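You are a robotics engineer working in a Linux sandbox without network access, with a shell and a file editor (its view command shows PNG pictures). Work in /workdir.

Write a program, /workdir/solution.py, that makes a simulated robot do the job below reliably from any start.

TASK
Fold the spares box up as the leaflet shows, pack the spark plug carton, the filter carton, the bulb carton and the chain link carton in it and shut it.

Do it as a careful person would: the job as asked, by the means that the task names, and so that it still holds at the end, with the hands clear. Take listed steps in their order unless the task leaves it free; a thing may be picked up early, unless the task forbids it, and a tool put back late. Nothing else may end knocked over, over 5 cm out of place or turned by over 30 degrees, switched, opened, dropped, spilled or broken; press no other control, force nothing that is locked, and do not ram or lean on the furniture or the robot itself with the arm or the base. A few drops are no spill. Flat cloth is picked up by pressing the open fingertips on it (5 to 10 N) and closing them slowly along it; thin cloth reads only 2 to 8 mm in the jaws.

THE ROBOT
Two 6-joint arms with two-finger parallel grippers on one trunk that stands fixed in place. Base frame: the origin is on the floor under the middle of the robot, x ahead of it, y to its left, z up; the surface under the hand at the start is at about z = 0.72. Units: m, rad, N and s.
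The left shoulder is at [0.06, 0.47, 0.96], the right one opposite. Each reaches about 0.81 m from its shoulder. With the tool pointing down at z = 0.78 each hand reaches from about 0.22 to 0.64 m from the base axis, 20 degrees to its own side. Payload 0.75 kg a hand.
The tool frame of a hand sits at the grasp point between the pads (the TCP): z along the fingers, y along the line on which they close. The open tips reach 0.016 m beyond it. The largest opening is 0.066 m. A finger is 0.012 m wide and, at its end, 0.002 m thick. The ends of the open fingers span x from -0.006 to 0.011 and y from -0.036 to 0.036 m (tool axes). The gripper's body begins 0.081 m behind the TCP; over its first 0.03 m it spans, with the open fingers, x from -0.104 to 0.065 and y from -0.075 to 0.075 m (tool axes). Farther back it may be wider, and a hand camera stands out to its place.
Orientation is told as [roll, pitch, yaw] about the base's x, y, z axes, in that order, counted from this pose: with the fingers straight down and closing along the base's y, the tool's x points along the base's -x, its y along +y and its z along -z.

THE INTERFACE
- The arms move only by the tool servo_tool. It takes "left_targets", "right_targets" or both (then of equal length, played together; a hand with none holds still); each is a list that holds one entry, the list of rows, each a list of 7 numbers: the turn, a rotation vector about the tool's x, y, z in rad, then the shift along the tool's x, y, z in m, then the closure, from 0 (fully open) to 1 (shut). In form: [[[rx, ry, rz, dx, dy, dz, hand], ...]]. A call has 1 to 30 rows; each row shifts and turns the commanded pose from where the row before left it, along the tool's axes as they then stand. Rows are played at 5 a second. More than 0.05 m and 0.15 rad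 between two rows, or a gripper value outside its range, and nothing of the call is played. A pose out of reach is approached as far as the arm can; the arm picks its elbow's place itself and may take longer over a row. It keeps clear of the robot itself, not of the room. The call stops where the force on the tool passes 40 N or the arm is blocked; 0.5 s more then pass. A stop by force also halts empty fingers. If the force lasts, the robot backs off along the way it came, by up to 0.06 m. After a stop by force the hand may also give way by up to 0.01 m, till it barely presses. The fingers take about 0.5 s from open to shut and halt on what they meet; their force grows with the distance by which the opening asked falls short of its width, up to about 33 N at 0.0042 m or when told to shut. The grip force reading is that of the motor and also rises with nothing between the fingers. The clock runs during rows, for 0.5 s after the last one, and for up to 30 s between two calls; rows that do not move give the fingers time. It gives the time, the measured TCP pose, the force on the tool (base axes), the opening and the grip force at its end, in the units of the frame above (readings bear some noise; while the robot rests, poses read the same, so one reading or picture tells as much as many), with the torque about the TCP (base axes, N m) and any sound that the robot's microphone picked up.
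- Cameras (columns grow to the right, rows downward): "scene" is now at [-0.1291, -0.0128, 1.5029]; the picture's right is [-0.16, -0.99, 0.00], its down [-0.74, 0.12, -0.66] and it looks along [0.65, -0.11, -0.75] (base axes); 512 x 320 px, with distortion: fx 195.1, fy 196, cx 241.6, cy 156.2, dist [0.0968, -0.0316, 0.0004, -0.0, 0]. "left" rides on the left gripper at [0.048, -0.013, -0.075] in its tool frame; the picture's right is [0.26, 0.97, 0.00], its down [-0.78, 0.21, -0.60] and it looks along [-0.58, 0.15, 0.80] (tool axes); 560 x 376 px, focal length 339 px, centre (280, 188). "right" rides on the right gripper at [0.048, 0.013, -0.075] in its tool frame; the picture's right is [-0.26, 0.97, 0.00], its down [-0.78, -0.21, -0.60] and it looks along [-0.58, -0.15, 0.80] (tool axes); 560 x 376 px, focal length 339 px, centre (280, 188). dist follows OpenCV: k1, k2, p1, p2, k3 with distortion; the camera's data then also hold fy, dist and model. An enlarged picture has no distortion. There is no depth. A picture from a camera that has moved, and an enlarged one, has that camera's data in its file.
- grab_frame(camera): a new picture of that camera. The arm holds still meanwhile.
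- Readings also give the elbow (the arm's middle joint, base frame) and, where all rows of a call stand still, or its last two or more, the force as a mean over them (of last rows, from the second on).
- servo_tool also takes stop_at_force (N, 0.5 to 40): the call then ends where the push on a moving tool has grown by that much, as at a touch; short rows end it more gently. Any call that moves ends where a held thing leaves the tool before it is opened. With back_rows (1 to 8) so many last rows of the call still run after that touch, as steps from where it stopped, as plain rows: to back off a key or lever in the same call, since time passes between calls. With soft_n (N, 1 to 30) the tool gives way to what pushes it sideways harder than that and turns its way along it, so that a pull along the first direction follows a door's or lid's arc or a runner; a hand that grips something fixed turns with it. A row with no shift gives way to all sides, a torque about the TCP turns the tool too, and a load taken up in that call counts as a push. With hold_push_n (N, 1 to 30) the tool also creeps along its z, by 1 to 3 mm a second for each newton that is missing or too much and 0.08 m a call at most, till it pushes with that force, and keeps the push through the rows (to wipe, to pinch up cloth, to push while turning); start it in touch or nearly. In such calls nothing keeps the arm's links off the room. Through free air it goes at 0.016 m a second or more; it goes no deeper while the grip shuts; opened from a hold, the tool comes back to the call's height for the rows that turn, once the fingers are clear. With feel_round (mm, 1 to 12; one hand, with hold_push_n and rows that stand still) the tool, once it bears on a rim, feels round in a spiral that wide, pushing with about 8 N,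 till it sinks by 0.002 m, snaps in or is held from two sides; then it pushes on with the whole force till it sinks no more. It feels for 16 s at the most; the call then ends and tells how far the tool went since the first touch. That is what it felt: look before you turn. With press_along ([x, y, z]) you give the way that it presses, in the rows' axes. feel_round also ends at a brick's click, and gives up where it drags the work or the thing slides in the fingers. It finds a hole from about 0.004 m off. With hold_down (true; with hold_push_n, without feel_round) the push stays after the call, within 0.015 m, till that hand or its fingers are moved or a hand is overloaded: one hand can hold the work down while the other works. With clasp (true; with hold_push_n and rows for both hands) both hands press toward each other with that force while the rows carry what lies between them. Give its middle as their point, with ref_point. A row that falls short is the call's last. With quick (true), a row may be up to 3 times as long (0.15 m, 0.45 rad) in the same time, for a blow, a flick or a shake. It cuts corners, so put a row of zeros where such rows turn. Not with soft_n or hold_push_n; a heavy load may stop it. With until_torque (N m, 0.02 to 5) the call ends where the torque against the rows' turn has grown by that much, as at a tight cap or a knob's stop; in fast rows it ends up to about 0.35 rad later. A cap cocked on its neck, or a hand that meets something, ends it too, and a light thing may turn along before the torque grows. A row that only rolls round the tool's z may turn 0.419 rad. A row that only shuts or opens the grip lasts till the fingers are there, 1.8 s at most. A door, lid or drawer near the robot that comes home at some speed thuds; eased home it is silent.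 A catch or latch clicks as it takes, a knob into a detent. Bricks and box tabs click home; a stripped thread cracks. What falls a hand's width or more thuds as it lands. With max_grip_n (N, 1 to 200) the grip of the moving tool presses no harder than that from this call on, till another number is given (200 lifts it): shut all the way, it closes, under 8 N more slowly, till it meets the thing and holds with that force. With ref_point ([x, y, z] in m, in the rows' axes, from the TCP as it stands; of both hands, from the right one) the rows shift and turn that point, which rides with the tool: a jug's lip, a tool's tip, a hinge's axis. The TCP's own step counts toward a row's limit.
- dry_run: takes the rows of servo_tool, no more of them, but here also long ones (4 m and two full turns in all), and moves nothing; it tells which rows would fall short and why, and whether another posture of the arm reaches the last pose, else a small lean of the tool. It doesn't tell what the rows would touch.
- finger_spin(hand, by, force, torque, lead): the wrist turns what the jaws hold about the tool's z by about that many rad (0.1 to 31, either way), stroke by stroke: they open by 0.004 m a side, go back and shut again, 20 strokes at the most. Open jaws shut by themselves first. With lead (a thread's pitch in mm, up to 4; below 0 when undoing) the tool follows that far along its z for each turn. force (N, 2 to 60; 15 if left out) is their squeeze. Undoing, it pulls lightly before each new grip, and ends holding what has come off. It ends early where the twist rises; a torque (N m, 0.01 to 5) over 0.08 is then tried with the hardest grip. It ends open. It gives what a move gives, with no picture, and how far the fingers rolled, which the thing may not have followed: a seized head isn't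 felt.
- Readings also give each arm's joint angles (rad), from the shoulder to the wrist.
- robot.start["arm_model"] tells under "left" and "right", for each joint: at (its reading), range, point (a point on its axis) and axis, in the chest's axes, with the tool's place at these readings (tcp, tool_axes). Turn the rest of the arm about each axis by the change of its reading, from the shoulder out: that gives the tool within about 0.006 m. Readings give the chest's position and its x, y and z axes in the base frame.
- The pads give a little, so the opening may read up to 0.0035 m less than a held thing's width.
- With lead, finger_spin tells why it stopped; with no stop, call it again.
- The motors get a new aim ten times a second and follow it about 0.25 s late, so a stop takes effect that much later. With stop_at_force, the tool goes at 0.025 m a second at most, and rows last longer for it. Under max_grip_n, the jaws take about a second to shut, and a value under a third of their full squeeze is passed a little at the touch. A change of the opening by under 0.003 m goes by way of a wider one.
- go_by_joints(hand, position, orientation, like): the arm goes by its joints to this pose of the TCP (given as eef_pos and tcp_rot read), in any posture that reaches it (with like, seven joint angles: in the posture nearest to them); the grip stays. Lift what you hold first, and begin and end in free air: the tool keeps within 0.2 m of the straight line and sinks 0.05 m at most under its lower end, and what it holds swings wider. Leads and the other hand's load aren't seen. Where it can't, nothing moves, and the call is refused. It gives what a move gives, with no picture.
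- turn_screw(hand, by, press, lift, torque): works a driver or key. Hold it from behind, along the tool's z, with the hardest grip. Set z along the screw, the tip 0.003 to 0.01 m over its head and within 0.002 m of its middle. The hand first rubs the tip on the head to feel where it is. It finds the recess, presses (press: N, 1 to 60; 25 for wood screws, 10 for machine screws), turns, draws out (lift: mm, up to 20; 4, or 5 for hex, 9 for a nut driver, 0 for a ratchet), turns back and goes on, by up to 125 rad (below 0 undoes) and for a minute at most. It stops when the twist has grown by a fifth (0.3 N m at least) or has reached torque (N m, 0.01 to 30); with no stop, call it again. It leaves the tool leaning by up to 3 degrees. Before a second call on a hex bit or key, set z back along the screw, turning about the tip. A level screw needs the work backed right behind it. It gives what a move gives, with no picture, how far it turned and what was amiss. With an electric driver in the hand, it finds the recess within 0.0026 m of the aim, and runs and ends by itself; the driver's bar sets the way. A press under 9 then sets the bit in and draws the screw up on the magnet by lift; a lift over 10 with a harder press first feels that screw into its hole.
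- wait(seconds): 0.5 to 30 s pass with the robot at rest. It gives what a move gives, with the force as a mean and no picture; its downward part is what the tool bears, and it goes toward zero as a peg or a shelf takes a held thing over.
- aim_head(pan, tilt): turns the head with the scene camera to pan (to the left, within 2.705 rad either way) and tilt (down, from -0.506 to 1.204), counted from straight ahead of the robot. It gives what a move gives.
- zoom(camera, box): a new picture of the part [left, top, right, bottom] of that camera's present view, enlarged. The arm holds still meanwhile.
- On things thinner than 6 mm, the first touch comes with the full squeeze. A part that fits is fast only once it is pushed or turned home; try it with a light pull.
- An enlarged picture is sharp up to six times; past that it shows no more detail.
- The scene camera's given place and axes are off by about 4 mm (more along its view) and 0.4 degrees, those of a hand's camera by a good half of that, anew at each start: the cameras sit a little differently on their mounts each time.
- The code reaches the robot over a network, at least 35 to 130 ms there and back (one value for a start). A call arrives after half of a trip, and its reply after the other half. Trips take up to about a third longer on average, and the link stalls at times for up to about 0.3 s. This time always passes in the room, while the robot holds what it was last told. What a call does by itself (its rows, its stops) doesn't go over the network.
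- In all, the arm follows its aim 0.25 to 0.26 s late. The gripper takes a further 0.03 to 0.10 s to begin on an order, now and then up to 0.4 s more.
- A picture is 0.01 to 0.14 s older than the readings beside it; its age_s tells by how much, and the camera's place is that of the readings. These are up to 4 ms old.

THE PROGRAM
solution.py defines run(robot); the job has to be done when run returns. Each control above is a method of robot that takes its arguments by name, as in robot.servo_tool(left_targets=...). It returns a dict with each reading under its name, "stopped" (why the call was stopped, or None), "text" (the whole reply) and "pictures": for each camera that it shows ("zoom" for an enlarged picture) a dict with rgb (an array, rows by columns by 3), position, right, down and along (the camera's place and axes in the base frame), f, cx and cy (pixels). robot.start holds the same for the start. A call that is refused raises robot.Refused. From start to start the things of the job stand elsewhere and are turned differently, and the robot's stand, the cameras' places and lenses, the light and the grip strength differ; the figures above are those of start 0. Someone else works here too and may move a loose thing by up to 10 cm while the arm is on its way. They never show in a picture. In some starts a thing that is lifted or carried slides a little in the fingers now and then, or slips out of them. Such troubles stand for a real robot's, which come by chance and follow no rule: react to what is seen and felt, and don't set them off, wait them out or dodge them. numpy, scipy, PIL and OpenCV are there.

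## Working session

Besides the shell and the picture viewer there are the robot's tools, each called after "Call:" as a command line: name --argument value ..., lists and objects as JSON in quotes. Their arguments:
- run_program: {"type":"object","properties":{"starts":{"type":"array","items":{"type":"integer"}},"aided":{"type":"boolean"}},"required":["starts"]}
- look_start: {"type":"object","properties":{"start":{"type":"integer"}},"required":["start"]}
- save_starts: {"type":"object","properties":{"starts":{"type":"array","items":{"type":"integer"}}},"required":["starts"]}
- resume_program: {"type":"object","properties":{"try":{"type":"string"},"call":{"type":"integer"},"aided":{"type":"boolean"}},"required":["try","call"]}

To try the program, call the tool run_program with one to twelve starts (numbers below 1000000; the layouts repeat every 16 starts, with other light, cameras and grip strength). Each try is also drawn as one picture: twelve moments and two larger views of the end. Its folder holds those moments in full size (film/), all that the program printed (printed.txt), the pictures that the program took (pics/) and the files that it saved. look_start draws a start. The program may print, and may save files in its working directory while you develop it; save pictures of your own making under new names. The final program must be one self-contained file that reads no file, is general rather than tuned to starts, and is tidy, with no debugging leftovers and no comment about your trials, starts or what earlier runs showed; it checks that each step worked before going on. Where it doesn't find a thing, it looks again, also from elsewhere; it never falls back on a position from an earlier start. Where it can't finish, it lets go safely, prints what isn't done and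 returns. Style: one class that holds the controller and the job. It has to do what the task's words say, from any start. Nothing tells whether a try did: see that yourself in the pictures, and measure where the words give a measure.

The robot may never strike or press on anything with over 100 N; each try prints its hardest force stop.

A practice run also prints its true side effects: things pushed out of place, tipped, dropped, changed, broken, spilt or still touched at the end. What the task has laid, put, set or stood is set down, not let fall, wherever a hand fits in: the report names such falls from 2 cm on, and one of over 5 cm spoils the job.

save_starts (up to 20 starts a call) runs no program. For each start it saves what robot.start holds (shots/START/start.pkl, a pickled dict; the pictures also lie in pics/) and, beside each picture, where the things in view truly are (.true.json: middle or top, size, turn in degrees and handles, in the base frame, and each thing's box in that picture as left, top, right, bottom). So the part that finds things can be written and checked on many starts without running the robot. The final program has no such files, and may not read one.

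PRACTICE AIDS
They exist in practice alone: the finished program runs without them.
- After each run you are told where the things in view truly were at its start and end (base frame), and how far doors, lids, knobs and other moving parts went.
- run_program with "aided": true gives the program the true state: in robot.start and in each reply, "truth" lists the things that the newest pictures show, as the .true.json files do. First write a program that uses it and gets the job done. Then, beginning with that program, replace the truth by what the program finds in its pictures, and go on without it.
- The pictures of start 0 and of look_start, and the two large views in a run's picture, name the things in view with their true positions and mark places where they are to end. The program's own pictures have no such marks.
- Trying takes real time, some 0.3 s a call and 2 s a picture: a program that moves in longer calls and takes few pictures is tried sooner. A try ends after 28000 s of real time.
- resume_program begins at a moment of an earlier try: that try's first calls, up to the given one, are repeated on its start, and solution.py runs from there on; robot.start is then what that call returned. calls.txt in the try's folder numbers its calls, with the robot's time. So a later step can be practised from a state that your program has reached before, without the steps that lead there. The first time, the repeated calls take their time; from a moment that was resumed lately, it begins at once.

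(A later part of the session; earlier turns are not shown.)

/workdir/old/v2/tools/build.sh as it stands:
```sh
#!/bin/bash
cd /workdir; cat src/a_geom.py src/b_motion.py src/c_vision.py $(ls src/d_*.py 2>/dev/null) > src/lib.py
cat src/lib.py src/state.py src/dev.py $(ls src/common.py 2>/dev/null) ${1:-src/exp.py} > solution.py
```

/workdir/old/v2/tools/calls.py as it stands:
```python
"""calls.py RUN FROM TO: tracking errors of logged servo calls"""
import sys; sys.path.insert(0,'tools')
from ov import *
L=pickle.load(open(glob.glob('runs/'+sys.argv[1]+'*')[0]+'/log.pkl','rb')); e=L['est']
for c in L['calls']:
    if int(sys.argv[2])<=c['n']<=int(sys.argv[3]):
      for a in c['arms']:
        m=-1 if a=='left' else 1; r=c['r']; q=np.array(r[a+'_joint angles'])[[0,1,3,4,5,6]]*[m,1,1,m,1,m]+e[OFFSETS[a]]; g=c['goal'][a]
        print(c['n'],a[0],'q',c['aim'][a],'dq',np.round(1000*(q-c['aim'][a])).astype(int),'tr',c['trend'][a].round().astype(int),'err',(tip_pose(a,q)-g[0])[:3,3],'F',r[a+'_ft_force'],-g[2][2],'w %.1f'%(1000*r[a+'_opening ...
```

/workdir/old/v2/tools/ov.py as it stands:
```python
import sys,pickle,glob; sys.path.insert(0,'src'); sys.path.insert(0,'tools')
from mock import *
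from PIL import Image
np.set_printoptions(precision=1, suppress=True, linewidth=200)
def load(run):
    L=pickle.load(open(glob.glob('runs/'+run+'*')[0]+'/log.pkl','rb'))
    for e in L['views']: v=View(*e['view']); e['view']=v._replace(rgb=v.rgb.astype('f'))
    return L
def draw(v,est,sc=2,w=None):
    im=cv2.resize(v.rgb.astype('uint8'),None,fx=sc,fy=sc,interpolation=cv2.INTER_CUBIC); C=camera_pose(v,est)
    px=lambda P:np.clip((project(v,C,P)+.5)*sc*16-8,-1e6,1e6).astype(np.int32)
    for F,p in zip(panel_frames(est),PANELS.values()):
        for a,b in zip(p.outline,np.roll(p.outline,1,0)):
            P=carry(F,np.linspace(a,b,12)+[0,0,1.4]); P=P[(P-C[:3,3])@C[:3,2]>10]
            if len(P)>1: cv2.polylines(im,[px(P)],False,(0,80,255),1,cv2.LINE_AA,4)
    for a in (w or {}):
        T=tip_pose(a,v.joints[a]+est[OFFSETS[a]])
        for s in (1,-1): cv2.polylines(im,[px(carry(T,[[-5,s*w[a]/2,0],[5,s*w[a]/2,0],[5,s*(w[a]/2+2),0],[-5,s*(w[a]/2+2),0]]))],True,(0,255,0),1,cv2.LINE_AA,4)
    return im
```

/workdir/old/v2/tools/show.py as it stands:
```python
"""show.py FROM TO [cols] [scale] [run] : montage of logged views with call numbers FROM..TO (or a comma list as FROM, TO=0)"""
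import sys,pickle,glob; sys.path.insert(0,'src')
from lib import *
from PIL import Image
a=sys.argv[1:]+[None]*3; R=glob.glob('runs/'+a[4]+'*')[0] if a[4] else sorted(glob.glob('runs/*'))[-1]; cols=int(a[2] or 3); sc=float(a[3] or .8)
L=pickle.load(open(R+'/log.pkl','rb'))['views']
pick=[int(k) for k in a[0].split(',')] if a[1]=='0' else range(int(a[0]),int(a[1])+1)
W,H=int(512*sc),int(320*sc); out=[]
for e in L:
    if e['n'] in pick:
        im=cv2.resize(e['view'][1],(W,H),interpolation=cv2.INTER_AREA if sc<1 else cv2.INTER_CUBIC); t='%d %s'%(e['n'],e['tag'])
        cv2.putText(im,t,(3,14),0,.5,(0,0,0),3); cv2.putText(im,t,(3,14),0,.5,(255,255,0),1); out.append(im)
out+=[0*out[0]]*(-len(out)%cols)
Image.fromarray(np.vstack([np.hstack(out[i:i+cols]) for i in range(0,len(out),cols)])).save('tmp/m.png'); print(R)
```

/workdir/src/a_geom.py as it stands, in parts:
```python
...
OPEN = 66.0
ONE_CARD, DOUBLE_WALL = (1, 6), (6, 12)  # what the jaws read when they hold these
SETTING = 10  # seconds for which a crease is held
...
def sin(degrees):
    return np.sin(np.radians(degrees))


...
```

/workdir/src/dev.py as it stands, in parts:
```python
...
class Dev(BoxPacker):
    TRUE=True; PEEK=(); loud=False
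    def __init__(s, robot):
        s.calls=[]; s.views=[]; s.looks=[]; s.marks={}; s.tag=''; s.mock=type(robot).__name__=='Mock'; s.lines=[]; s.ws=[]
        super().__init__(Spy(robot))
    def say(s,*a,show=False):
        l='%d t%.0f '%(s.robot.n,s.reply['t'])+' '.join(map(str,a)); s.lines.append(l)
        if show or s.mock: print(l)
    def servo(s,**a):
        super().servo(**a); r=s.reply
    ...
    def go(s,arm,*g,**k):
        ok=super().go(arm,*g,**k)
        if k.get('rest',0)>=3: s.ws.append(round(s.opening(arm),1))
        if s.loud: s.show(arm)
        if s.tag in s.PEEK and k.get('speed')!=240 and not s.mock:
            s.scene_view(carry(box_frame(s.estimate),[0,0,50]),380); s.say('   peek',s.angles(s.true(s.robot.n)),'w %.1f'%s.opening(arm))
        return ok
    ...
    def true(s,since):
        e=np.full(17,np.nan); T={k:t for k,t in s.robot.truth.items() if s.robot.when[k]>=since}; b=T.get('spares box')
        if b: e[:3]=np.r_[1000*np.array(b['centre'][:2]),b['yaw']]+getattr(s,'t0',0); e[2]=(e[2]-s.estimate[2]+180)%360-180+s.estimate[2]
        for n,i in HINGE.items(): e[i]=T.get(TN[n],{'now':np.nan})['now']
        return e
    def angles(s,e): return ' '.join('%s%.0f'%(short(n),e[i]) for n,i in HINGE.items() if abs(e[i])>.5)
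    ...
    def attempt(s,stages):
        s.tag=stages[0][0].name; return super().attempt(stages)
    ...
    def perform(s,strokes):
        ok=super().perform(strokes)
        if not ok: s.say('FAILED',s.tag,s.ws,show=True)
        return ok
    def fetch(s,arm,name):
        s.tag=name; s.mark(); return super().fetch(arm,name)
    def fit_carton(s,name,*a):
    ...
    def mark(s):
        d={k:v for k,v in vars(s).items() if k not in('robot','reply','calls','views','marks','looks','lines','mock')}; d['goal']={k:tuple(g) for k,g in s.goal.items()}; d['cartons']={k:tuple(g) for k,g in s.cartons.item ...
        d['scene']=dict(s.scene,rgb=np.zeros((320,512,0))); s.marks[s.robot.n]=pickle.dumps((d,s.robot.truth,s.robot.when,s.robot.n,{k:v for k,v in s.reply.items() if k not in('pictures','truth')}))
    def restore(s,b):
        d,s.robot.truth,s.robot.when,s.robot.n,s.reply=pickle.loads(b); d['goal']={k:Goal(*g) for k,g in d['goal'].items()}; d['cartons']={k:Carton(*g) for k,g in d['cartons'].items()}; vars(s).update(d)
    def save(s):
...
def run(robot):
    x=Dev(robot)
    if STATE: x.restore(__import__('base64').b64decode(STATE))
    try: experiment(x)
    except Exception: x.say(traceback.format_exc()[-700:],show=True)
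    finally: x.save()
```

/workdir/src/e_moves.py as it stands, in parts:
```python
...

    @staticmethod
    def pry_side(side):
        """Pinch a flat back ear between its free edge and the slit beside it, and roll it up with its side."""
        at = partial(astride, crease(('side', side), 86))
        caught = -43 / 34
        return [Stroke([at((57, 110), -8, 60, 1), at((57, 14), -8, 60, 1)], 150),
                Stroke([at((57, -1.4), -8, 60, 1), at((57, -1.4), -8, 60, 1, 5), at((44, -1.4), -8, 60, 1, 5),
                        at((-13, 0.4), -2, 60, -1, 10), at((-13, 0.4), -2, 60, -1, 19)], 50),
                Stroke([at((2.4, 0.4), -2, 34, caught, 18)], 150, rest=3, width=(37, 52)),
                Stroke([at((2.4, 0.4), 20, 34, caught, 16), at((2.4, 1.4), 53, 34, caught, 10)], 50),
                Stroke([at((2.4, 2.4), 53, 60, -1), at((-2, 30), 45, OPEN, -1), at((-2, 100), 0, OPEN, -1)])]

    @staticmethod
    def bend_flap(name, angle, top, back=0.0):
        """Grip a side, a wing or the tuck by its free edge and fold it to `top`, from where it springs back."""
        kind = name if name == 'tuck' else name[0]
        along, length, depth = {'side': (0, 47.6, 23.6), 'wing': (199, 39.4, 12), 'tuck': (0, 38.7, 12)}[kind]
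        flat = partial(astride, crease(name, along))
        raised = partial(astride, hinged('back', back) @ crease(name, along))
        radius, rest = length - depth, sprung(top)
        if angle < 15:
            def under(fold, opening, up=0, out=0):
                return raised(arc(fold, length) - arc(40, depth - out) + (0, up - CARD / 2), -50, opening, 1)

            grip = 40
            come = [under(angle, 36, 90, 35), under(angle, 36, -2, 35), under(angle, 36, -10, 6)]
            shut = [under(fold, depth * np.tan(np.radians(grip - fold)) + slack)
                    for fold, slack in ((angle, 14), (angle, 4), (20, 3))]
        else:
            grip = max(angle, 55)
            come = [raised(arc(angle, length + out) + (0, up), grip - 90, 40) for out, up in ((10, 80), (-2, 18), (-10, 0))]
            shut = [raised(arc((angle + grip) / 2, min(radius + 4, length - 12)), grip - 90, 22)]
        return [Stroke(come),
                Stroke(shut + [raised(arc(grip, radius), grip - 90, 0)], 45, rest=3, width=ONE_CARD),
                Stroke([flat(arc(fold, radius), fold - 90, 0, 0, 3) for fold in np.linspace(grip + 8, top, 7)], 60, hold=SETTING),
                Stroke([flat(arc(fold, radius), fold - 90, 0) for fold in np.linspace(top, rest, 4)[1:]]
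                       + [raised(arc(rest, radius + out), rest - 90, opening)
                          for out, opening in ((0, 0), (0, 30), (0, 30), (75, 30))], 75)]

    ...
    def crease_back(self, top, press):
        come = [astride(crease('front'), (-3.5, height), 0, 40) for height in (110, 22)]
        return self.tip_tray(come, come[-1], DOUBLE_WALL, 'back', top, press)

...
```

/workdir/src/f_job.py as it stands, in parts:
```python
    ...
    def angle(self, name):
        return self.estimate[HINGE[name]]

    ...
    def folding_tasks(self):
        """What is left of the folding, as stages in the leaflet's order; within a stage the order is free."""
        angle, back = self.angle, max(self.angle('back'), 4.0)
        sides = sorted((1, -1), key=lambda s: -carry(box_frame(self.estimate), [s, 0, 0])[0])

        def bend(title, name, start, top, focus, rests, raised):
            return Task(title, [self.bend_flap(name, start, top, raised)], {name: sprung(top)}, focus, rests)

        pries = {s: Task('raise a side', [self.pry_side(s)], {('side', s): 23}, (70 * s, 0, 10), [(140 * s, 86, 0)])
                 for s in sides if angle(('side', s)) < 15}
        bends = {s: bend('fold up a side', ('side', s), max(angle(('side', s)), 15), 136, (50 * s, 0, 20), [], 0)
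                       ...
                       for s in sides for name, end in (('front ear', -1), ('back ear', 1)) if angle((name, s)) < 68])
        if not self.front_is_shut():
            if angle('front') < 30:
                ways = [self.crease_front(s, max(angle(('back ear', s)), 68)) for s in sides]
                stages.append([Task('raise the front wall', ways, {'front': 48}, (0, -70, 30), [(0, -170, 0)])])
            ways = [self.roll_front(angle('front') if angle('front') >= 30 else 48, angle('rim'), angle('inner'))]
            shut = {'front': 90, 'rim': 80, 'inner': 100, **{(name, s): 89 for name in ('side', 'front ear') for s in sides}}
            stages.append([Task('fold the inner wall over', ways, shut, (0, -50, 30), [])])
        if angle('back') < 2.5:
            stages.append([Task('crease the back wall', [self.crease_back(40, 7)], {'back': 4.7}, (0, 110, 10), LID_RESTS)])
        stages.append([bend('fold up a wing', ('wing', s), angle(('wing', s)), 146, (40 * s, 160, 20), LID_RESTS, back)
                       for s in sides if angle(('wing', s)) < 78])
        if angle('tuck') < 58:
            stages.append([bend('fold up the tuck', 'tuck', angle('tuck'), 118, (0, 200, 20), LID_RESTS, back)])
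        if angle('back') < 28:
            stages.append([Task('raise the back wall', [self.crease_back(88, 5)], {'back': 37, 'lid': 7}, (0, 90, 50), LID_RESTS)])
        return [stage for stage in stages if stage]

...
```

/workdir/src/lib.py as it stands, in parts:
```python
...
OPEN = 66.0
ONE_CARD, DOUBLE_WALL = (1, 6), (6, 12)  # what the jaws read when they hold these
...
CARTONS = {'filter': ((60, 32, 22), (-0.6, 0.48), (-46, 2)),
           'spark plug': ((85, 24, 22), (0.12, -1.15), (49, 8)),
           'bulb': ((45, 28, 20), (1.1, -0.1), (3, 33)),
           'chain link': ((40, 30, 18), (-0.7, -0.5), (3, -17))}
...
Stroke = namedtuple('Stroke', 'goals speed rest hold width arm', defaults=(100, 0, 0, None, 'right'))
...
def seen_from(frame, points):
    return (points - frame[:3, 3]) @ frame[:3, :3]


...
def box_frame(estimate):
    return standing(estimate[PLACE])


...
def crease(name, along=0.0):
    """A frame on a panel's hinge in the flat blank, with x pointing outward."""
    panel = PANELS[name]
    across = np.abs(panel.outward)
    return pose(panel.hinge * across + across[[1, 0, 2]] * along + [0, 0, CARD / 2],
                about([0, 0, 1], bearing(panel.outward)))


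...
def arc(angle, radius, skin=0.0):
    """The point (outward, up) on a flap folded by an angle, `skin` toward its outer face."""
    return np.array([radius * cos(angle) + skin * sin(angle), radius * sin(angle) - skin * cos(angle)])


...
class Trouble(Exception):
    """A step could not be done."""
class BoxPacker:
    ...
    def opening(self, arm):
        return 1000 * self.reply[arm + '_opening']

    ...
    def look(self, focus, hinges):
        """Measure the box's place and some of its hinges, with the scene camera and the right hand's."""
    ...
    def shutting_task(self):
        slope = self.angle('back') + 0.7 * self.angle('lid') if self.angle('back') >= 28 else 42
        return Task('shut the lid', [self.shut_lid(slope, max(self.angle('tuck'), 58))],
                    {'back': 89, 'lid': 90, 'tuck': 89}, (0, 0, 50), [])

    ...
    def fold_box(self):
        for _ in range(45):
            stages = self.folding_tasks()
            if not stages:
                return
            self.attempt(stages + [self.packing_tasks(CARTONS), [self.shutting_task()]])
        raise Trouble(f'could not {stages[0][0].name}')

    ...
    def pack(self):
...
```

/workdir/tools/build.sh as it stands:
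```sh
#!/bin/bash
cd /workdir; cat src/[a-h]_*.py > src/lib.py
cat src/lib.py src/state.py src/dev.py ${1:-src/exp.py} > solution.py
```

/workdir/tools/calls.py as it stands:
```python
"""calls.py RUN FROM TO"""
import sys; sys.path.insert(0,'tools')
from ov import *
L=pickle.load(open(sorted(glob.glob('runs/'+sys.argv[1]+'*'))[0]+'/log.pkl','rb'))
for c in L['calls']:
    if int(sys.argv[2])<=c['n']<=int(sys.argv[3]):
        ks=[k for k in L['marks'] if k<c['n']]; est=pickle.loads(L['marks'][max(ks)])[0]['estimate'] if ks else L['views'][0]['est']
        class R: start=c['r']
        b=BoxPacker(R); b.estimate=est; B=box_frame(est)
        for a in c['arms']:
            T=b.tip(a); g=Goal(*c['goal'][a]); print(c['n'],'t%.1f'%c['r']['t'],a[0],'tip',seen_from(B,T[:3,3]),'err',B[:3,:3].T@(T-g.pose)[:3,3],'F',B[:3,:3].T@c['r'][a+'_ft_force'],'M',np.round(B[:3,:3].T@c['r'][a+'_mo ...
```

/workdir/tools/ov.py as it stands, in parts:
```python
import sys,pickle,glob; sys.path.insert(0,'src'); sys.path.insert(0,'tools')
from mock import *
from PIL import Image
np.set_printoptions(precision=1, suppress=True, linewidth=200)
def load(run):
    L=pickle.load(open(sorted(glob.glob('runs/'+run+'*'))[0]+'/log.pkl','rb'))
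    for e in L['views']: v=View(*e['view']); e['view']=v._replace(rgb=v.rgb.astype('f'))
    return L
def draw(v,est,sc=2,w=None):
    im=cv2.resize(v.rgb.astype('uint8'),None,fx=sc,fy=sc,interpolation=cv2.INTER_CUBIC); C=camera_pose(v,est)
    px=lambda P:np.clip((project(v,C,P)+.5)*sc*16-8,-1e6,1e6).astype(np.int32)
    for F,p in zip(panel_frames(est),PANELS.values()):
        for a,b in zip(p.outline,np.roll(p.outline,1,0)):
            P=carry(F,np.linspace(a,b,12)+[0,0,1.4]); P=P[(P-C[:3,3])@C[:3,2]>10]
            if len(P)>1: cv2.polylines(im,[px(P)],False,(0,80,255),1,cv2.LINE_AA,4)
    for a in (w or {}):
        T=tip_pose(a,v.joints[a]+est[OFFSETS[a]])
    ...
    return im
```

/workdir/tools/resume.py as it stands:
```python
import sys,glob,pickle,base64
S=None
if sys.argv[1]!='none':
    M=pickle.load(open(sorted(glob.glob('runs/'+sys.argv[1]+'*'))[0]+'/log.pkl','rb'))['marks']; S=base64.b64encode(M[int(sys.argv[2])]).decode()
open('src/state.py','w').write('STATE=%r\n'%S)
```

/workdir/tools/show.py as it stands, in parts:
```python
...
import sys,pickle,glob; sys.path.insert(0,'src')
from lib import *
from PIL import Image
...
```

```bash
cd /workdir && python tools/show.py 160 171 3 0.9 052
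```

```text
runs/052_start15
```

View /workdir/tmp/m.png

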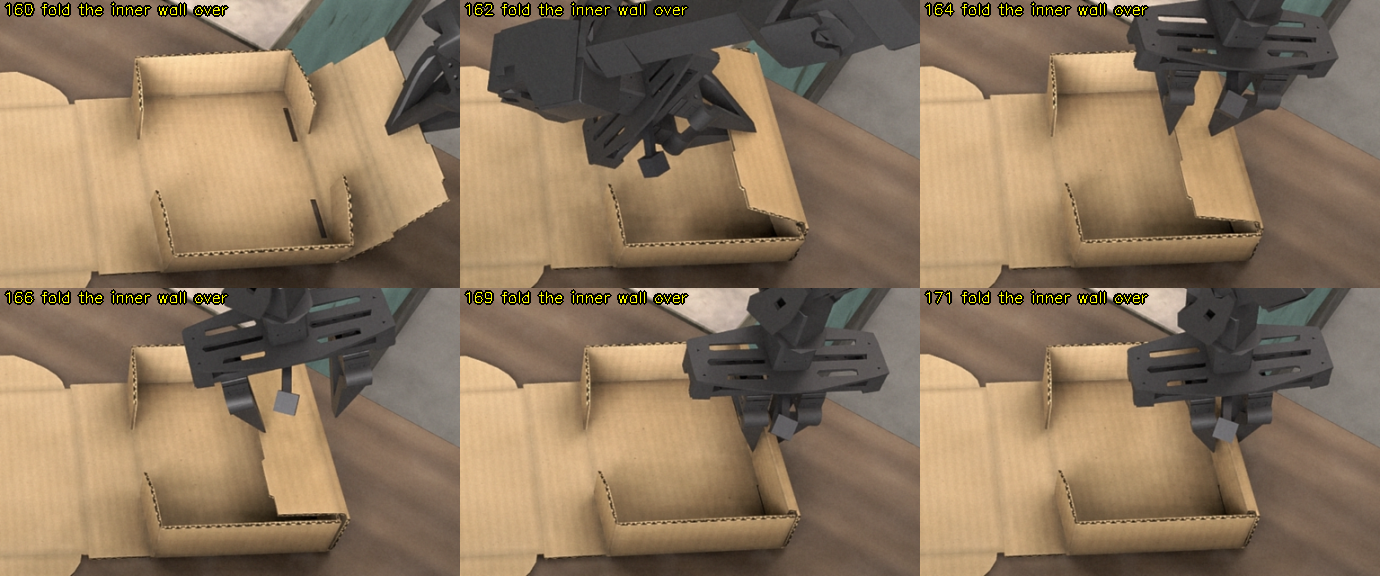

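```bash
cd /workdir && python - <<'E'
s=open('src/e_moves.py').read()
a=s.index("    @staticmethod\n    def roll_front"); b=s.index("    @staticmethod\n    def press_rim")
s=s[:a]+'''    @staticmethod
    def roll_front(front, rim, inner):
        """Roll the inner wall over the ears, hand it from one fingertip to the other and pinch it home."""
        at, now = partial(astride, crease('front')), (front, rim, inner)
        grip = max(14 - (rim + inner) / 6, 3)

        def holding(folds, opening, radius=grip, up=0, press=0):
            a, b, c = np.cumsum(folds)
            return at(arc(a, 48) + arc(b, 6.9) + arc(c, radius) + (0, up), min(c - 90, 66), opening, 0, press)

        steps = (((70, 5, 5), 3), ((87, 12, 12), 4), ((89, 16, 15), 14), ((90, 28, 20), 14)) if rim < 20 else [((80, rim, 8), 7)]
        roll = [holding(folds, 0, press=press) for folds, press in (*steps, ((90, 56, 10), 14))]
        push = [at((-7 - grip, 52), lean, opening, 1, 12) for lean, opening in
                ((66, 26), (52, 60 - grip), (15, 60 - grip), (-25, 58 - grip))]
        swap = ([at((-7 - grip, 52), lean, 28 - grip, 1, 12) for lean in (-25, -25, 15)]
                + [at((-32, 42), lean, opening, -1, 7) for lean, opening in ((30, 32 - grip), (22, 56))])
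        down = [at(point, lean, opening, -1, 5) for point, lean, opening in
                (((-30, 37), 0, 54), ((-27, 28), 6, 37), ((-26, 4), 10, 35), ((-26, 4), 10, 35))]
        return [Stroke([holding(now, 44, 62, 30), holding(now, 44, 54), holding(now, 44)]),
                Stroke([holding(now, 0)], rest=3, width=ONE_CARD),
                Stroke(roll, 55), Stroke(push, 55), Stroke(swap, 55),
                Stroke(down + [at((-7, 7), 10, 0, 0, 3)], 55, rest=4, width=(6, 24)),
                Stroke([at((-6, 7), 0, 0), at((-5, 6), 12, 0, 0, 5)], 55, rest=3),
                Stroke([at((-6, 7), 0, 0), at((-5, 6), 12, 0, 0, 5)], 55, rest=3),
                Stroke([at((-6, 14), 0, 20), at((-20, 16), 0, OPEN), at((-20, 110), 0, OPEN)], 150)]

'''+s[b:]
open('src/e_moves.py','w').write(s)
s=open('src/dev.py').read()
s=s.replace("s.say('   peek',s.angles(s.true(s.robot.n)),'w %.1f'%s.opening(arm))","t=s.true(s.robot.n); s.say('   peek',seen_from(box_frame(s.estimate),np.r_[t[:2],0])[:2],s.angles(np.where(abs(t-s.estimate[:17])>2.5,t,0)))")
open('src/dev.py','w').write(s)
E
python tools/resume.py 051_start4 152; tools/build.sh; python tools/mock.py 4 v | tail -3
```

```text
166 t35 fold the inner wall over [ 370.4 -246.2   -3.7]

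layout 4 t 35 cpu 1
```

Call:
resume_program --try "051_start4" --call 152 --aided true

```text
start 4: the program ran to its end; ended at 486 s after 21 calls; force stops 1, the hardest at 47 N; side effects: none; picture: runs/053_start4/film.png
truly, at the start (base frame, m): spares box middle [0.362, -0.111, 0.721], turned 105.0 degrees; spark plug carton middle [0.506, 0.091, 0.731], turned -42.0 degrees; spares box inside top [0.36, -0.111, 0.723], turned 105.0 degrees; filter carton middle [0.537, 0.165, 0.731], turned 7.0 degrees; bulb carton middle [0.634, 0.23, 0.73], turned 145.0 degrees; chain link carton middle [0.716, 0.31, 0.729], turned 42.0 degrees; spares box back wall middle [0.269, -0.135, 0.721], turned to -0.0 degrees (shut 90.0, open 0.0); spares box right side middle [0.334, -0.004, 0.721], turned to 0.0 degrees (shut 90.0, open 0.0); spares box front wall middle [0.455, -0.087, 0.721], turned to -0.0 degrees (shut 90.0, open 0.0); spares box right back ear middle [0.242, -0.028, 0.721], turned to 0.0 degrees (shut 90.0, open 0.0); spares box left side middle [0.39, -0.218, 0.721], turned to -0.0 degrees (shut 90.0, open 0.0); spares box wall top middle [0.481, -0.08, 0.721], turned to -0.0 degrees (shut 90.0, open 0.0); spares box left back ear middle [0.298, -0.242, 0.721], turned to 0.0 degrees (shut 90.0, open 0.0); spares box right front ear middle [0.428, 0.021, 0.721], turned to -0.0 degrees (shut 90.0, open 0.0); spares box lid middle [0.182, -0.158, 0.721], turned to -0.0 degrees (shut 90.0, open 0.0); spares box inner wall middle [0.507, -0.073, 0.721], turned to -0.0 degrees (shut 90.0, open 0.0)
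truly, at the end (base frame, m): spares box middle [0.381, -0.204, 0.721], turned -6.0 degrees; spark plug carton middle [0.506, 0.091, 0.731], turned -42.0 degrees; spares box inside top [0.381, -0.202, 0.723], turned -6.0 degrees; filter carton middle [0.537, 0.165, 0.731], turned 7.0 degrees; bulb carton middle [0.634, 0.23, 0.73], turned 145.0 degrees; chain link carton middle [0.716, 0.31, 0.729], turned 42.0 degrees; spares box inner wall middle [0.372, -0.292, 0.782], turned to 30.3 degrees (shut 90.0, open 0.0); spares box right front ear middle [0.435, -0.279, 0.75], turned to 88.8 degrees (shut 90.0, open 0.0); spares box right side middle [0.47, -0.213, 0.745], turned to 81.1 degrees (shut 90.0, open 0.0); spares box right back ear middle [0.451, -0.14, 0.749], turned to 84.4 degrees (shut 90.0, open 0.0); spares box front wall middle [0.372, -0.291, 0.739], turned to 47.6 degrees (shut 90.0, open 0.0); spares box left front ear middle [0.312, -0.268, 0.75], turned to 85.0 degrees (shut 90.0, open 0.0); spares box left back ear middle [0.325, -0.126, 0.749], turned to 83.3 degrees (shut 90.0, open 0.0); spares box left side middle [0.291, -0.195, 0.745], turned to 81.4 degrees (shut 90.0, open 0.0); spares box back wall middle [0.391, -0.109, 0.722], turned to 0.0 degrees (shut 90.0, open 0.0); spares box right lid wing middle [0.5, -0.026, 0.722], turned to 0.4 degrees (shut 90.0, open 0.0)
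truly, parts that move: spares box back wall turns from 90 (shut) to 0 (open) degrees: -0 at the start, -1.1 to 0.5 on the way, 0 at the end; spares box right side turns from 90 (shut) to 0 (open) degrees: 0 at the start, -0.1 to 135.5 on the way, 81.1 at the end; spares box front wall turns from 90 (shut) to 0 (open) degrees: -0 at the start, -0 to 82.9 on the way, 47.6 at the end; spares box right back ear turns from 90 (shut) to 0 (open) degrees: 0 at the start, -3.5 to 142.8 on the way, 84.4 at the end; spares box left side turns from 90 (shut) to 0 (open) degrees: -0 at the start, -0.3 to 136 on the way, 81.4 at the end; spares box wall top turns from 90 (shut) to 0 (open) degrees: -0 at the start, -0 to 83.2 on the way, 49.6 at the end; spares box left back ear turns from 90 (shut) to 0 (open) degrees: 0 at the start, -2.9 to 141.2 on the way, 83.3 at the end; spares box right front ear turns from 90 (shut) to 0 (open) degrees: -0 at the start, -1.2 to 149.3 on the way, 88.8 at the end
168 t477 FAILED fold the inner wall over [2.2, 36.7]
154 t456     r err [-0.2 -0.2  2. ] rot [-0.2 -0.1  0.2] F [ 5.5  0.1 -2.6] w 44.6 g 0
155 t458     r err [-1.7 -1.9  1.1] rot [0.2 0.2 0. ] F [ 0.4 -0.5  2.7] w 44.6 g 0
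156 t458    peek [0. 0.] 
157 t460     r err [-0.8 -2.1  0.5] rot [-0.   0.  -0.1] F [ 2.  -0.8  1.9] w 2.2 g 20
158 t460    peek [-0.1  1. ] 
159 t464     r err [ 0.8  0.9 -0.3] rot [ 1.1 -0.3  0.2] F [-3.5 -5.9 14.2] w 2.2 g 21
160 t464    peek [2.7 4.2] fro82 rim67 inn9 fe+91 s-79 fe-96
161 t469     r err [ 0.5 -2.2  2.4] rot [-0.2 -0.7  0.4] F [3.4 1.2 4.5] w 43.6 g 0
162 t469    peek [2.7 5.2] fro80 rim80 inn7 s+85 fe+93 s-85 fe-91
163 t473     r err [2.8 6.8 6.7] rot [ 0.6 -1.3  0.7] F [5.3 5.4 6.8] w 55.8 g 0
164 t473    peek [ 2.8 18.2] fro69 rim83 inn30 s+90 fe+95 s-90 fe-95
165 t475    STOP stopped in row 7 (right hand): the force on the tool passed its limit at 47 N (the readings are from after the stop); the commanded pose is now the measured one
165 t475     r err [0. 0. 0.] rot [ 0. -0. -0.] F [3.1 2.  1.2] w 36.7 g 1
166 t475    peek [4.4 9.3] fro74 rim68 inn50 s+92 fe+97 s-91 fe-92
167 t477     r err [-0.4 -3.4  0.1] rot [-0.   0.2 -0. ] F [ 0.6 -0.1 -2.9] w 56.2 g 0
168 t477    peek [ 5.1 45.4] rim50 inn30 s-81
168 t477 FAILED fold the inner wall over [2.2, 36.7]
170 t485     r err [-1.8 -2.4 -1.7] rot [-0.4  0.6 -0.3] F [-6.1 -2.4 -1.6] w 65.9 g 0
173 t486 fold the inner wall over [2.2, 36.7] [ 378.4 -201.2   -5.7] moved [ 8. 45. -2.] rim50 inn30 s-81
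```

```bash
cd /workdir && python tools/show.py 160 168 3 0.9 053; python tools/calls.py 053 159 165
```

```text
runs/053_start4
159 t464.4 r tip [  0.8 -52.6  58.4] err [ 0.8  0.9 -0.3] F [-3.5 -5.9 14.2] M [-1.9  1.2  0.4] w 2.2/0 g 21 
161 t469.1 r tip [  0.5 -33.1  65.2] err [ 0.5 -2.2  2.4] F [3.4 1.2 4.5] M [-1.1 -0.8 -0.4] w 43.6/44 g 0 
163 t472.7 r tip [  2.8 -58.8  60.6] err [2.8 6.8 6.7] F [5.3 5.4 6.8] M [ 1.6  0.2 -1. ] w 55.8/56 g 0 
165 t474.6 r tip [  4.3 -57.1  47.8] err [ 4.3  7.5 39.4] F [3.1 2.  1.2] M [-0.5  1.2 -0.2] w 36.7/0 g 1 stopped in row 7 (right hand): the force on the tool passed 
```

View /workdir/tmp/m.png

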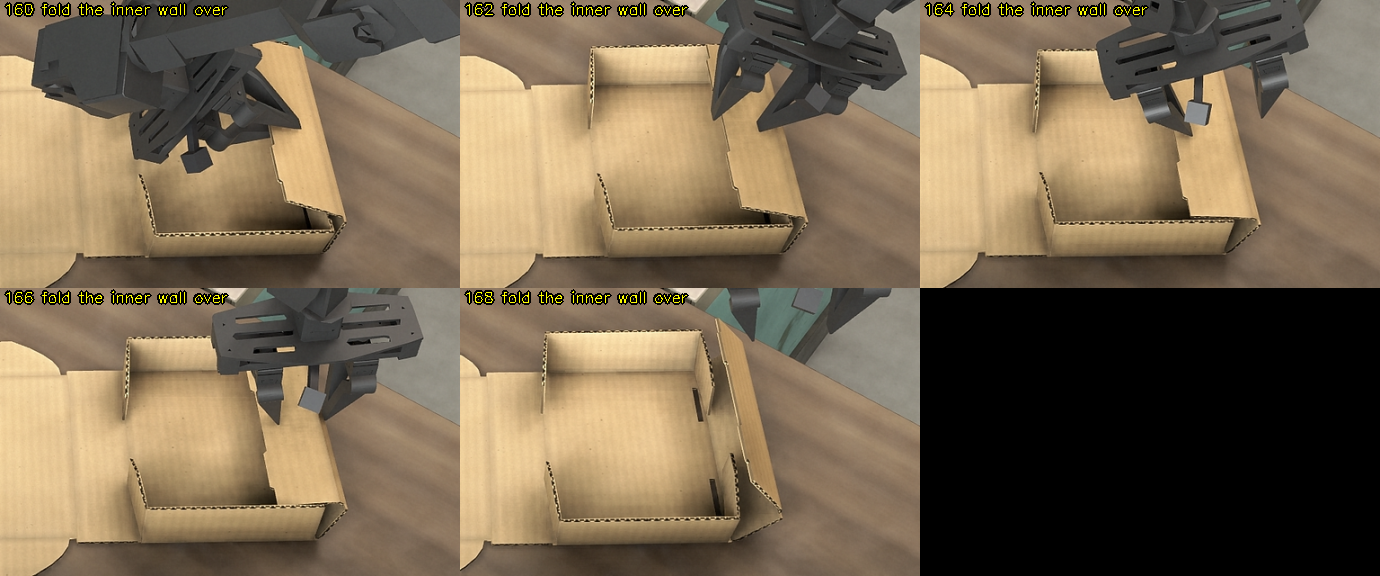

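```bash
cd /workdir && python - <<'E'
s=open('src/e_moves.py').read()
a=s.index("        def holding(folds"); b=s.index("        return [Stroke([holding(now, 44, 62")
s=s[:a]+'''        def holding(folds, opening, radius=grip, shift=(0, 0), press=0):
            a, b, c = np.cumsum(folds)
            return at(arc(a, 48) + arc(b, 6.9) + arc(c, radius) + shift, min(c - 90, 66), opening, 0, press)

        steps = (((70, 5, 5), 3), ((87, 10, 10), 6), ((89, 14, 13), 14), ((90, 28, 20), 14)) if rim < 20 else [((80, 40, 8), 7)]
        roll = [holding(folds, 0, shift=(-press / 2, 0), press=press) for folds, press in (*steps, ((90, 56, 10), 14))]
        push = [at((-14 - grip, 52), lean, opening, 1, 12) for lean, opening in
                ((66, 26), (52, 60 - grip), (15, 60 - grip), (-25, 58 - grip))]
        swap = ([at((-14 - grip, 52), lean, 26 - grip, 1, 12) for lean in (-25, -25, 15)]
                + [at((-34, 42), lean, opening, -1, 9) for lean, opening in ((30, 30 - grip), (24, 64))])
        down = [at(point, lean, opening, -1, press) for point, lean, opening, press in
                (((-29, 35), 12, 64, 9), ((-25, 24), 2, 64, 7), ((-25, 24), 2, 64, 7), ((-25, 22), 6, 37, 5),
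                 ((-26, 4), 10, 35, 5), ((-26, 4), 10, 35, 5))]
'''+s[b:]
s=s.replace("holding(now, 44, 62, 30)","holding(now, 44, 62, (0, 30))")
open('src/e_moves.py','w').write(s)
E
tools/build.sh; python tools/mock.py 4 v | tail -3
```

```text
166 t35 fold the inner wall over [ 370.4 -246.2   -3.7]

layout 4 t 35 cpu 1
```

Call:
resume_program --try "051_start4" --call 152 --aided true

```text
start 4: the program ran to its end; ended at 488 s after 23 calls; force stops 0; side effects: none; picture: runs/054_start4/film.png
truly, at the start (base frame, m): spares box middle [0.362, -0.111, 0.721], turned 105.0 degrees; spark plug carton middle [0.506, 0.091, 0.731], turned -42.0 degrees; spares box inside top [0.36, -0.111, 0.723], turned 105.0 degrees; filter carton middle [0.537, 0.165, 0.731], turned 7.0 degrees; bulb carton middle [0.634, 0.23, 0.73], turned 145.0 degrees; chain link carton middle [0.716, 0.31, 0.729], turned 42.0 degrees; spares box back wall middle [0.269, -0.135, 0.721], turned to -0.0 degrees (shut 90.0, open 0.0); spares box right side middle [0.334, -0.004, 0.721], turned to 0.0 degrees (shut 90.0, open 0.0); spares box front wall middle [0.455, -0.087, 0.721], turned to -0.0 degrees (shut 90.0, open 0.0); spares box right back ear middle [0.242, -0.028, 0.721], turned to 0.0 degrees (shut 90.0, open 0.0); spares box left side middle [0.39, -0.218, 0.721], turned to -0.0 degrees (shut 90.0, open 0.0); spares box wall top middle [0.481, -0.08, 0.721], turned to -0.0 degrees (shut 90.0, open 0.0); spares box left back ear middle [0.298, -0.242, 0.721], turned to 0.0 degrees (shut 90.0, open 0.0); spares box right front ear middle [0.428, 0.021, 0.721], turned to -0.0 degrees (shut 90.0, open 0.0); spares box lid middle [0.182, -0.158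, 0.721], turned to -0.0 degrees (shut 90.0, open 0.0); spares box inner wall middle [0.507, -0.073, 0.721], turned to -0.0 degrees (shut 90.0, open 0.0)
truly, at the end (base frame, m): spares box middle [0.375, -0.246, 0.722], turned -4.0 degrees; spark plug carton middle [0.506, 0.091, 0.731], turned -42.0 degrees; spares box inside top [0.376, -0.245, 0.723], turned -4.0 degrees; filter carton middle [0.537, 0.165, 0.731], turned 7.0 degrees; bulb carton middle [0.634, 0.23, 0.73], turned 145.0 degrees; chain link carton middle [0.716, 0.31, 0.729], turned 42.0 degrees; spares box wall top middle [0.37, -0.315, 0.77], turned to 80.3 degrees (shut 90.0, open 0.0); spares box front wall middle [0.37, -0.318, 0.746], turned to 89.5 degrees (shut 90.0, open 0.0); spares box inner wall middle [0.37, -0.311, 0.747], turned to 98.7 degrees (shut 90.0, open 0.0); spares box left side middle [0.289, -0.24, 0.746], turned to 89.2 degrees (shut 90.0, open 0.0); spares box right side middle [0.462, -0.253, 0.746], turned to 89.2 degrees (shut 90.0, open 0.0); spares box left back ear middle [0.321, -0.171, 0.746], turned to 83.0 degrees (shut 90.0, open 0.0); spares box right back ear middle [0.441, -0.18, 0.746], turned to 84.0 degrees (shut 90.0, open 0.0); spares box back wall middle [0.383, -0.151, 0.722], turned to -0.0 degrees (shut 90.0, open 0.0); spares box lid middle [0.39, -0.061, 0.722], turned to -0.0 degrees (shut 90.0, open 0.0); spares box left lid wing middle [0.29, -0.05, 0.722], turned to 0.4 degrees (shut 90.0, open 0.0)
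truly, parts that move: spares box back wall turns from 90 (shut) to 0 (open) degrees: -0 at the start, -0.1 to 0.7 on the way, -0 at the end; spares box right side turns from 90 (shut) to 0 (open) degrees: 0 at the start, 0 to 89.4 on the way, 89.2 at the end; spares box front wall turns from 90 (shut) to 0 (open) degrees: -0 at the start, -0 to 91.6 on the way, 89.5 at the end; spares box right back ear turns from 90 (shut) to 0 (open) degrees: 0 at the start, 0 to 85 on the way, 84 at the end; spares box left side turns from 90 (shut) to 0 (open) degrees: -0 at the start, -0 to 89.3 on the way, 89.2 at the end; spares box wall top turns from 90 (shut) to 0 (open) degrees: -0 at the start, -0 to 83.6 on the way, 80.3 at the end; spares box left back ear turns from 90 (shut) to 0 (open) degrees: 0 at the start, 0 to 83.6 on the way, 83 at the end; spares box right front ear turns from 90 (shut) to 0 (open) degrees: -0 at the start, -0 to 102 on the way, 89.6 at the end
154 t456     r err [-0.6 -0.2  1.4] rot [-0.  0. -0.] F [ 5.2 -0.9 -3. ] w 44.6 g 0
155 t458     r err [-1.9 -2.1  1.1] rot [-0.   0.5 -0.2] F [ 0.5 -0.8  2.4] w 44.6 g 0
156 t458    peek [0. 0.] 
157 t460     r err [-1.2 -2.3  0.9] rot [-0.2  0.2  0.1] F [-2.  -0.4  2.3] w 2.2 g 21
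158 t460    peek [-0.1  1. ] 
159 t465     r err [1.5 2.6 0.4] rot [ 1.4 -0.7  0.4] F [-2.8 -3.6 15.4] w 2.2 g 21
160 t465    peek [3.7 5.2] fro92 rim55 inn10 fe+102 s-80 fe-104
161 t469     r err [ 0.6 -1.1  4. ] rot [-0.2 -0.7  0.7] F [2.  1.  5.3] w 44.6 g 0
162 t469    peek [3.7 5.2] fro91 rim66 inn8 s+84 fe+99 s-84 fe-99
163 t473     r err [-1.1  0.1 -0.7] rot [-0.2 -0.1  0.5] F [ 3.6  5.1 -2. ] w 63.7 g 0
164 t473    peek [1.  0.1] fro86 rim84 inn28 s+88 s-88 fe-89
165 t477     r err [ 2.4 -3.2  2.2] rot [ 0.3 -0.4 -0.4] F [ 0.7 -1.9  4.3] w 10.8 g 21
166 t477    peek [3.9 1.3] fro90 rim70 inn110 s+89 s-89 fe-90
167 t479    SOUND ['heard: click, click']
167 t479     r err [ 1.8 -2.8  2.4] rot [-0.  -0.3 -0.4] F [-3.3 -5.6  8.6] w 12.2 g 21
168 t479    peek [2.9 1.2] fro90 rim80 inn100 s+89 s-89 fe-90
169 t482     r err [ 1.9 -2.3  2.3] rot [ 0.1 -0.3 -0.5] F [-3.8 -5.4  8.4] w 11.9 g 21
170 t482    peek [1.9 1.1] fro90 rim81 inn100 s+89 s-89 fe-90
171 t484     r err [-0.9 -4.3  1.1] rot [-0.1 -0.2 -0.5] F [-0.6 -1.5 -5.2] w 65.9 g 0
172 t484    peek [1.8 3.1] fro90 rim80 inn99 s+89 s-89 fe-90
173 t488     r err [-0.7 -1.2  3.3] rot [ 0.1 -0.1  0. ] F [ 0.7  2.5 -2.6] w 65.9 g 0
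175 t488 fold the inner wall over [2.2, 10.8, 12.2, 11.9] [ 372.4 -243.2   -3.7] moved [2. 3. 0.] fro90 rim80 inn99 s+89 s-89 fe-90
```

```bash
cd /workdir; python - <<'E'
s=open('src/e_moves.py').read()
s=s.replace('''                Stroke([at((-6, 7), 0, 0), at((-5, 6), 12, 0, 0, 5)], 55, rest=3),
                Stroke([at((-6, 7), 0, 0), at((-5, 6), 12, 0, 0, 5)], 55, rest=3),
''','''                Stroke([at((-6, 7), 0, 0), at((-5, 6), 12, 0, 0, 5), at((-5, 6), 12, 0, 0, 5)] * 3, 55, rest=2),
''')
a=s.index("    @staticmethod\n    def press_rim"); b=s.index("    @staticmethod\n    def shut_lid")
s=s[:a]+s[b:]
open('src/e_moves.py','w').write(s)
E
python tools/resume.py 054 175 && cat > src/exp.py <<'E'
def experiment(x):
    x.fold_box(); x.PEEK=list(CARTONS); x.pack(); x.PEEK=['shut the lid']; x.loud=True; x.attempt([[x.shutting_task()]])
E
python - <<'E'
s=open('src/dev.py').read()
s=s.replace("        if not ok: s.say('FAILED',s.tag,s.ws,show=True)\n","        if not ok:\n            s.say('FAILED',s.tag,s.ws,show=True); s.fails.append(s.tag)\n            if s.fails.count(s.tag)>=s.MAXFAIL: s.look((0,0,20),[]); raise Trouble('dev stop')\n")
s=s.replace("TRUE=True;","MAXFAIL=3; TRUE=True;").replace("s.ws=[]\n        super","s.ws=[]; s.fails=[]\n        super").replace("'lines','mock')","'lines','mock','fails','PEEK','loud','MAXFAIL','TRUE')")
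s=s.replace("vars(s).update(d)","[d.pop(k,0) for k in ('PEEK','loud')]; vars(s).update(d)")
open('src/dev.py','w').write(s)
E
tools/build.sh; python tools/mock.py 4 v | tail -8
```

```text
302 t347     l err [-3.1  1.7  5.9] rot [0.7 0.4 0.2] F [0. 0. 0.] w 5.0 g 0
303 t349     l err [ 0.7 -1.4  0. ] rot [-0.2 -0.1 -0.3] F [0. 0. 0.] w 5.0 g 0
304 t361     r err [-7.  -2.2 16.3] rot [-1.2  1.8 -0.5] F [0. 0. 0.] w 5.0 g 0
305 t362     l err [-2.4  9.  23.4] rot [2.4 1.1 0.2] F [0. 0. 0.] w 5.0 g 0
306 t367     r err [-0.9 -3.1  9. ] rot [-1.   1.1  0.5] F [0. 0. 0.] w 5.0 g 0
308 t367 shut the lid [362.  -50.  185.3]

layout 4 t 367 cpu 25
```

Call:
resume_program --try "054_start4" --call 175 --aided true

```text
start 4: the program ran to its end; ended at 622 s after 45 calls; force stops 0; side effects: none; picture: runs/055_start4/film.png
truly, at the start (base frame, m): spares box middle [0.362, -0.111, 0.721], turned 105.0 degrees; spark plug carton middle [0.506, 0.091, 0.731], turned -42.0 degrees; spares box inside top [0.36, -0.111, 0.723], turned 105.0 degrees; filter carton middle [0.537, 0.165, 0.731], turned 7.0 degrees; bulb carton middle [0.634, 0.23, 0.73], turned 145.0 degrees; chain link carton middle [0.716, 0.31, 0.729], turned 42.0 degrees; spares box back wall middle [0.269, -0.135, 0.721], turned to -0.0 degrees (shut 90.0, open 0.0); spares box right side middle [0.334, -0.004, 0.721], turned to 0.0 degrees (shut 90.0, open 0.0); spares box front wall middle [0.455, -0.087, 0.721], turned to -0.0 degrees (shut 90.0, open 0.0); spares box right back ear middle [0.242, -0.028, 0.721], turned to 0.0 degrees (shut 90.0, open 0.0); spares box left side middle [0.39, -0.218, 0.721], turned to -0.0 degrees (shut 90.0, open 0.0); spares box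 wall top middle [0.481, -0.08, 0.721], turned to -0.0 degrees (shut 90.0, open 0.0); spares box left back ear middle [0.298, -0.242, 0.721], turned to 0.0 degrees (shut 90.0, open 0.0); spares box right front ear middle [0.428, 0.021, 0.721], turned to -0.0 degrees (shut 90.0, open 0.0); spares box lid middle [0.182, -0.158, 0.721], turned to -0.0 degrees (shut 90.0, open 0.0); spares box inner wall middle [0.507, -0.073, 0.721], turned to -0.0 degrees (shut 90.0, open 0.0)
truly, at the end (base frame, m): spares box middle [0.551, -0.182, 0.721], turned 120.0 degrees; spark plug carton middle [0.506, 0.091, 0.731], turned -42.0 degrees; spares box inside top [0.549, -0.183, 0.723], turned 120.0 degrees; filter carton middle [0.537, 0.165, 0.731], turned 7.0 degrees; bulb carton middle [0.634, 0.23, 0.73], turned 145.0 degrees; chain link carton middle [0.716, 0.31, 0.729], turned 42.0 degrees; spares box left side middle [0.594, -0.258, 0.746], turned to 89.1 degrees (shut 90.0, open 0.0); spares box left back ear middle [0.518, -0.27, 0.746], turned to 82.9 degrees (shut 90.0, open 0.0); spares box left lid wing middle [0.437, -0.362, 0.741], turned to -0.1 degrees (shut 90.0, open 0.0); spares box wall top middle [0.611, -0.148, 0.77], turned to 80.3 degrees (shut 90.0, open 0.0); spares box back wall middle [0.468, -0.229, 0.726], turned to 9.7 degrees (shut 90.0, open 0.0); spares box inner wall middle [0.607, -0.15, 0.747], turned to 98.7 degrees (shut 90.0, open 0.0); spares box front wall middle [0.613, -0.147, 0.746], turned to 89.5 degrees (shut 90.0, open 0.0); spares box lid middle [0.39, -0.273, 0.74], turned to -0.5 degrees (shut 90.0, open 0.0); spares box right back ear middle [0.46, -0.165, 0.746], turned to 83.9 degrees (shut 90.0, open 0.0); spares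 box right side middle [0.508, -0.107, 0.746], turned to 89.2 degrees (shut 90.0, open 0.0)
truly, parts that move: spares box back wall turns from 90 (shut) to 0 (open) degrees: -0 at the start, -0.1 to 27.3 on the way, 9.7 at the end; spares box right side turns from 90 (shut) to 0 (open) degrees: 0 at the start, 0 to 89.4 on the way, 89.2 at the end; spares box front wall turns from 90 (shut) to 0 (open) degrees: -0 at the start, -0 to 91.6 on the way, 89.5 at the end; spares box right back ear turns from 90 (shut) to 0 (open) degrees: 0 at the start, 0 to 85 on the way, 83.9 at the end; spares box left side turns from 90 (shut) to 0 (open) degrees: -0 at the start, -0 to 89.3 on the way, 89.1 at the end; spares box wall top turns from 90 (shut) to 0 (open) degrees: -0 at the start, -0 to 83.6 on the way, 80.3 at the end; spares box left back ear turns from 90 (shut) to 0 (open) degrees: 0 at the start, 0 to 83.6 on the way, 82.9 at the end; spares box right front ear turns from 90 (shut) to 0 (open) degrees: -0 at the start, -0 to 102 on the way, 89.6 at the end
199 t571 FAILED fold up a wing [6.5]
208 t594 FAILED fold up a wing [6.1]
217 t617 FAILED fold up a wing [6.1]
220 t622 ])
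    ~~~~~~~~~~~~^^^^^^^^^^^^^^^^^^^^^^^^^^^^^^^^^^^^^^^^^^^^^^^^^^^^^^^^^^^^^^^^
  File "solution.py", line 1365, in attempt
    s.tag=stages[0][0].name; return super().attempt(stages)
                                    ~~~~~~~~~~~~~~~^^^^^^^^
  File "solution.py", line 1183, in attempt
    if self.perform(max(task.ways, key=lambda way: self.ease_of(way, here)[0])):
       ~~~~~~~~~~~~^^^^^^^^^^^^^^^^^^^^^^^^^^^^^^^^^^^^^^^^^^^^^^^^^^^^^^^^^^^^
  File "solution.py", line 1372, in perform
    if s.fails.count(s.tag)>=s.MAXFAIL: s.look((0,0,20),[]); raise Trouble('dev stop')
                                                             ^^^^^^^^^^^^^^^^^^^^^^^^^
<run_path>.Trouble: dev stop
```

```bash
cd /workdir; cat runs/055*/log.txt | cut -c1-200
```

```text
185 t521 crease the back wall [8.6] [ 372.4 -246.2   -3.7] moved [ 0. -3.  0.] bac10
195 t557 move [2.2] [ 537.4 -180.2  121.3] moved [-4.6 -4.2 -1. ] 
199 t571 FAILED fold up a wing [6.5]
203 t579 fold up a wing [6.5] [ 543.4 -180.2  120.3] moved [ 6.  0. -1.] 
208 t594 FAILED fold up a wing [6.1]
212 t603 fold up a wing [6.1] [ 549.4 -185.2  120.3] moved [ 6. -5.  0.] 
217 t617 FAILED fold up a wing [6.1]
220 t622 fold up a wing [6.1] [ 548.4 -179.2  120.3] moved [-1.  6.  0.] 
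220 t622 ])
    ~~~~~~~~~~~~^^^^^^^^^^^^^^^^^^^^^^^^^^^^^^^^^^^^^^^^^^^^^^^^^^^^^^^^^^^^^^^^
  File "solution.py", line 1365, in attempt
    s.tag=stages[0][0].name; return super().attempt(stages)
                                    ~~~~~~~~~~~~~~~^^^^^^^^
  File "solution.py", line 1183, in attempt
    if self.perform(max(task.ways, key=lambda way: self.ease_of(way, here)[0])):
       ~~~~~~~~~~~~^^^^^^^^^^^^^^^^^^^^^^^^^^^^^^^^^^^^^^^^^^^^^^^^^^^^^^^^^^^^
  File "solution.py", line 1372, in perform
    if s.fails.count(s.tag)>=s.MAXFAIL: s.look((0,0,20),[]); raise Trouble('dev stop')
                                                             ^^^^^^^^^^^^^^^^^^^^^^^^^
<run_path>.Trouble: dev stop
```

```bash
cd /workdir && python - <<'E'
s=open('src/e_moves.py').read()
s=s.replace("""        along, length, depth = {'side': (0, 47.6, 23.6), 'wing': (199, 39.4, 12), 'tuck': (0, 38.7, 12)}[kind]
""","""        along, length, lever = {'side': (0, 47.6, 0), 'wing': (199, 39.4, 127), 'tuck': (0, 38.7, 220)}[kind]
        depth = np.clip(1.1 * lever * sin(back), 12, 20) if angle < 15 else length / 2 + 1
""")
open('src/e_moves.py','w').write(s)
s=open('src/a_geom.py').read()
s=s.replace("(1, 6), (6, 12)","(1, 10), (6, 13)")
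open('src/a_geom.py','w').write(s)
s=open('src/f_job.py').read()
s=s.replace("[self.crease_back(40, 7)], {'back': 4.7}","[self.crease_back(42, 7)], {'back': 9}").replace("max(self.angle('back'), 4.0)","self.angle('back') if self.angle('back') >= 3 else 9").replace("angle('back') < 2.5","angle('back') < 3")
open('src/f_job.py','w').write(s)
s=open('src/dev.py').read()
s=s.replace("    except Exception: x.say(traceback.format_exc()[-700:],show=True)","    except Trouble as e: x.say('Trouble',e,show=True)\n    except Exception: x.say(traceback.format_exc()[-700:],show=True)")
open('src/dev.py','w').write(s)
E
python tools/resume.py 055 195; tools/build.sh; python tools/mock.py 4 | tail -3
```

```text
[344 -68 184 ]
layout 4 t 310 cpu 17
```

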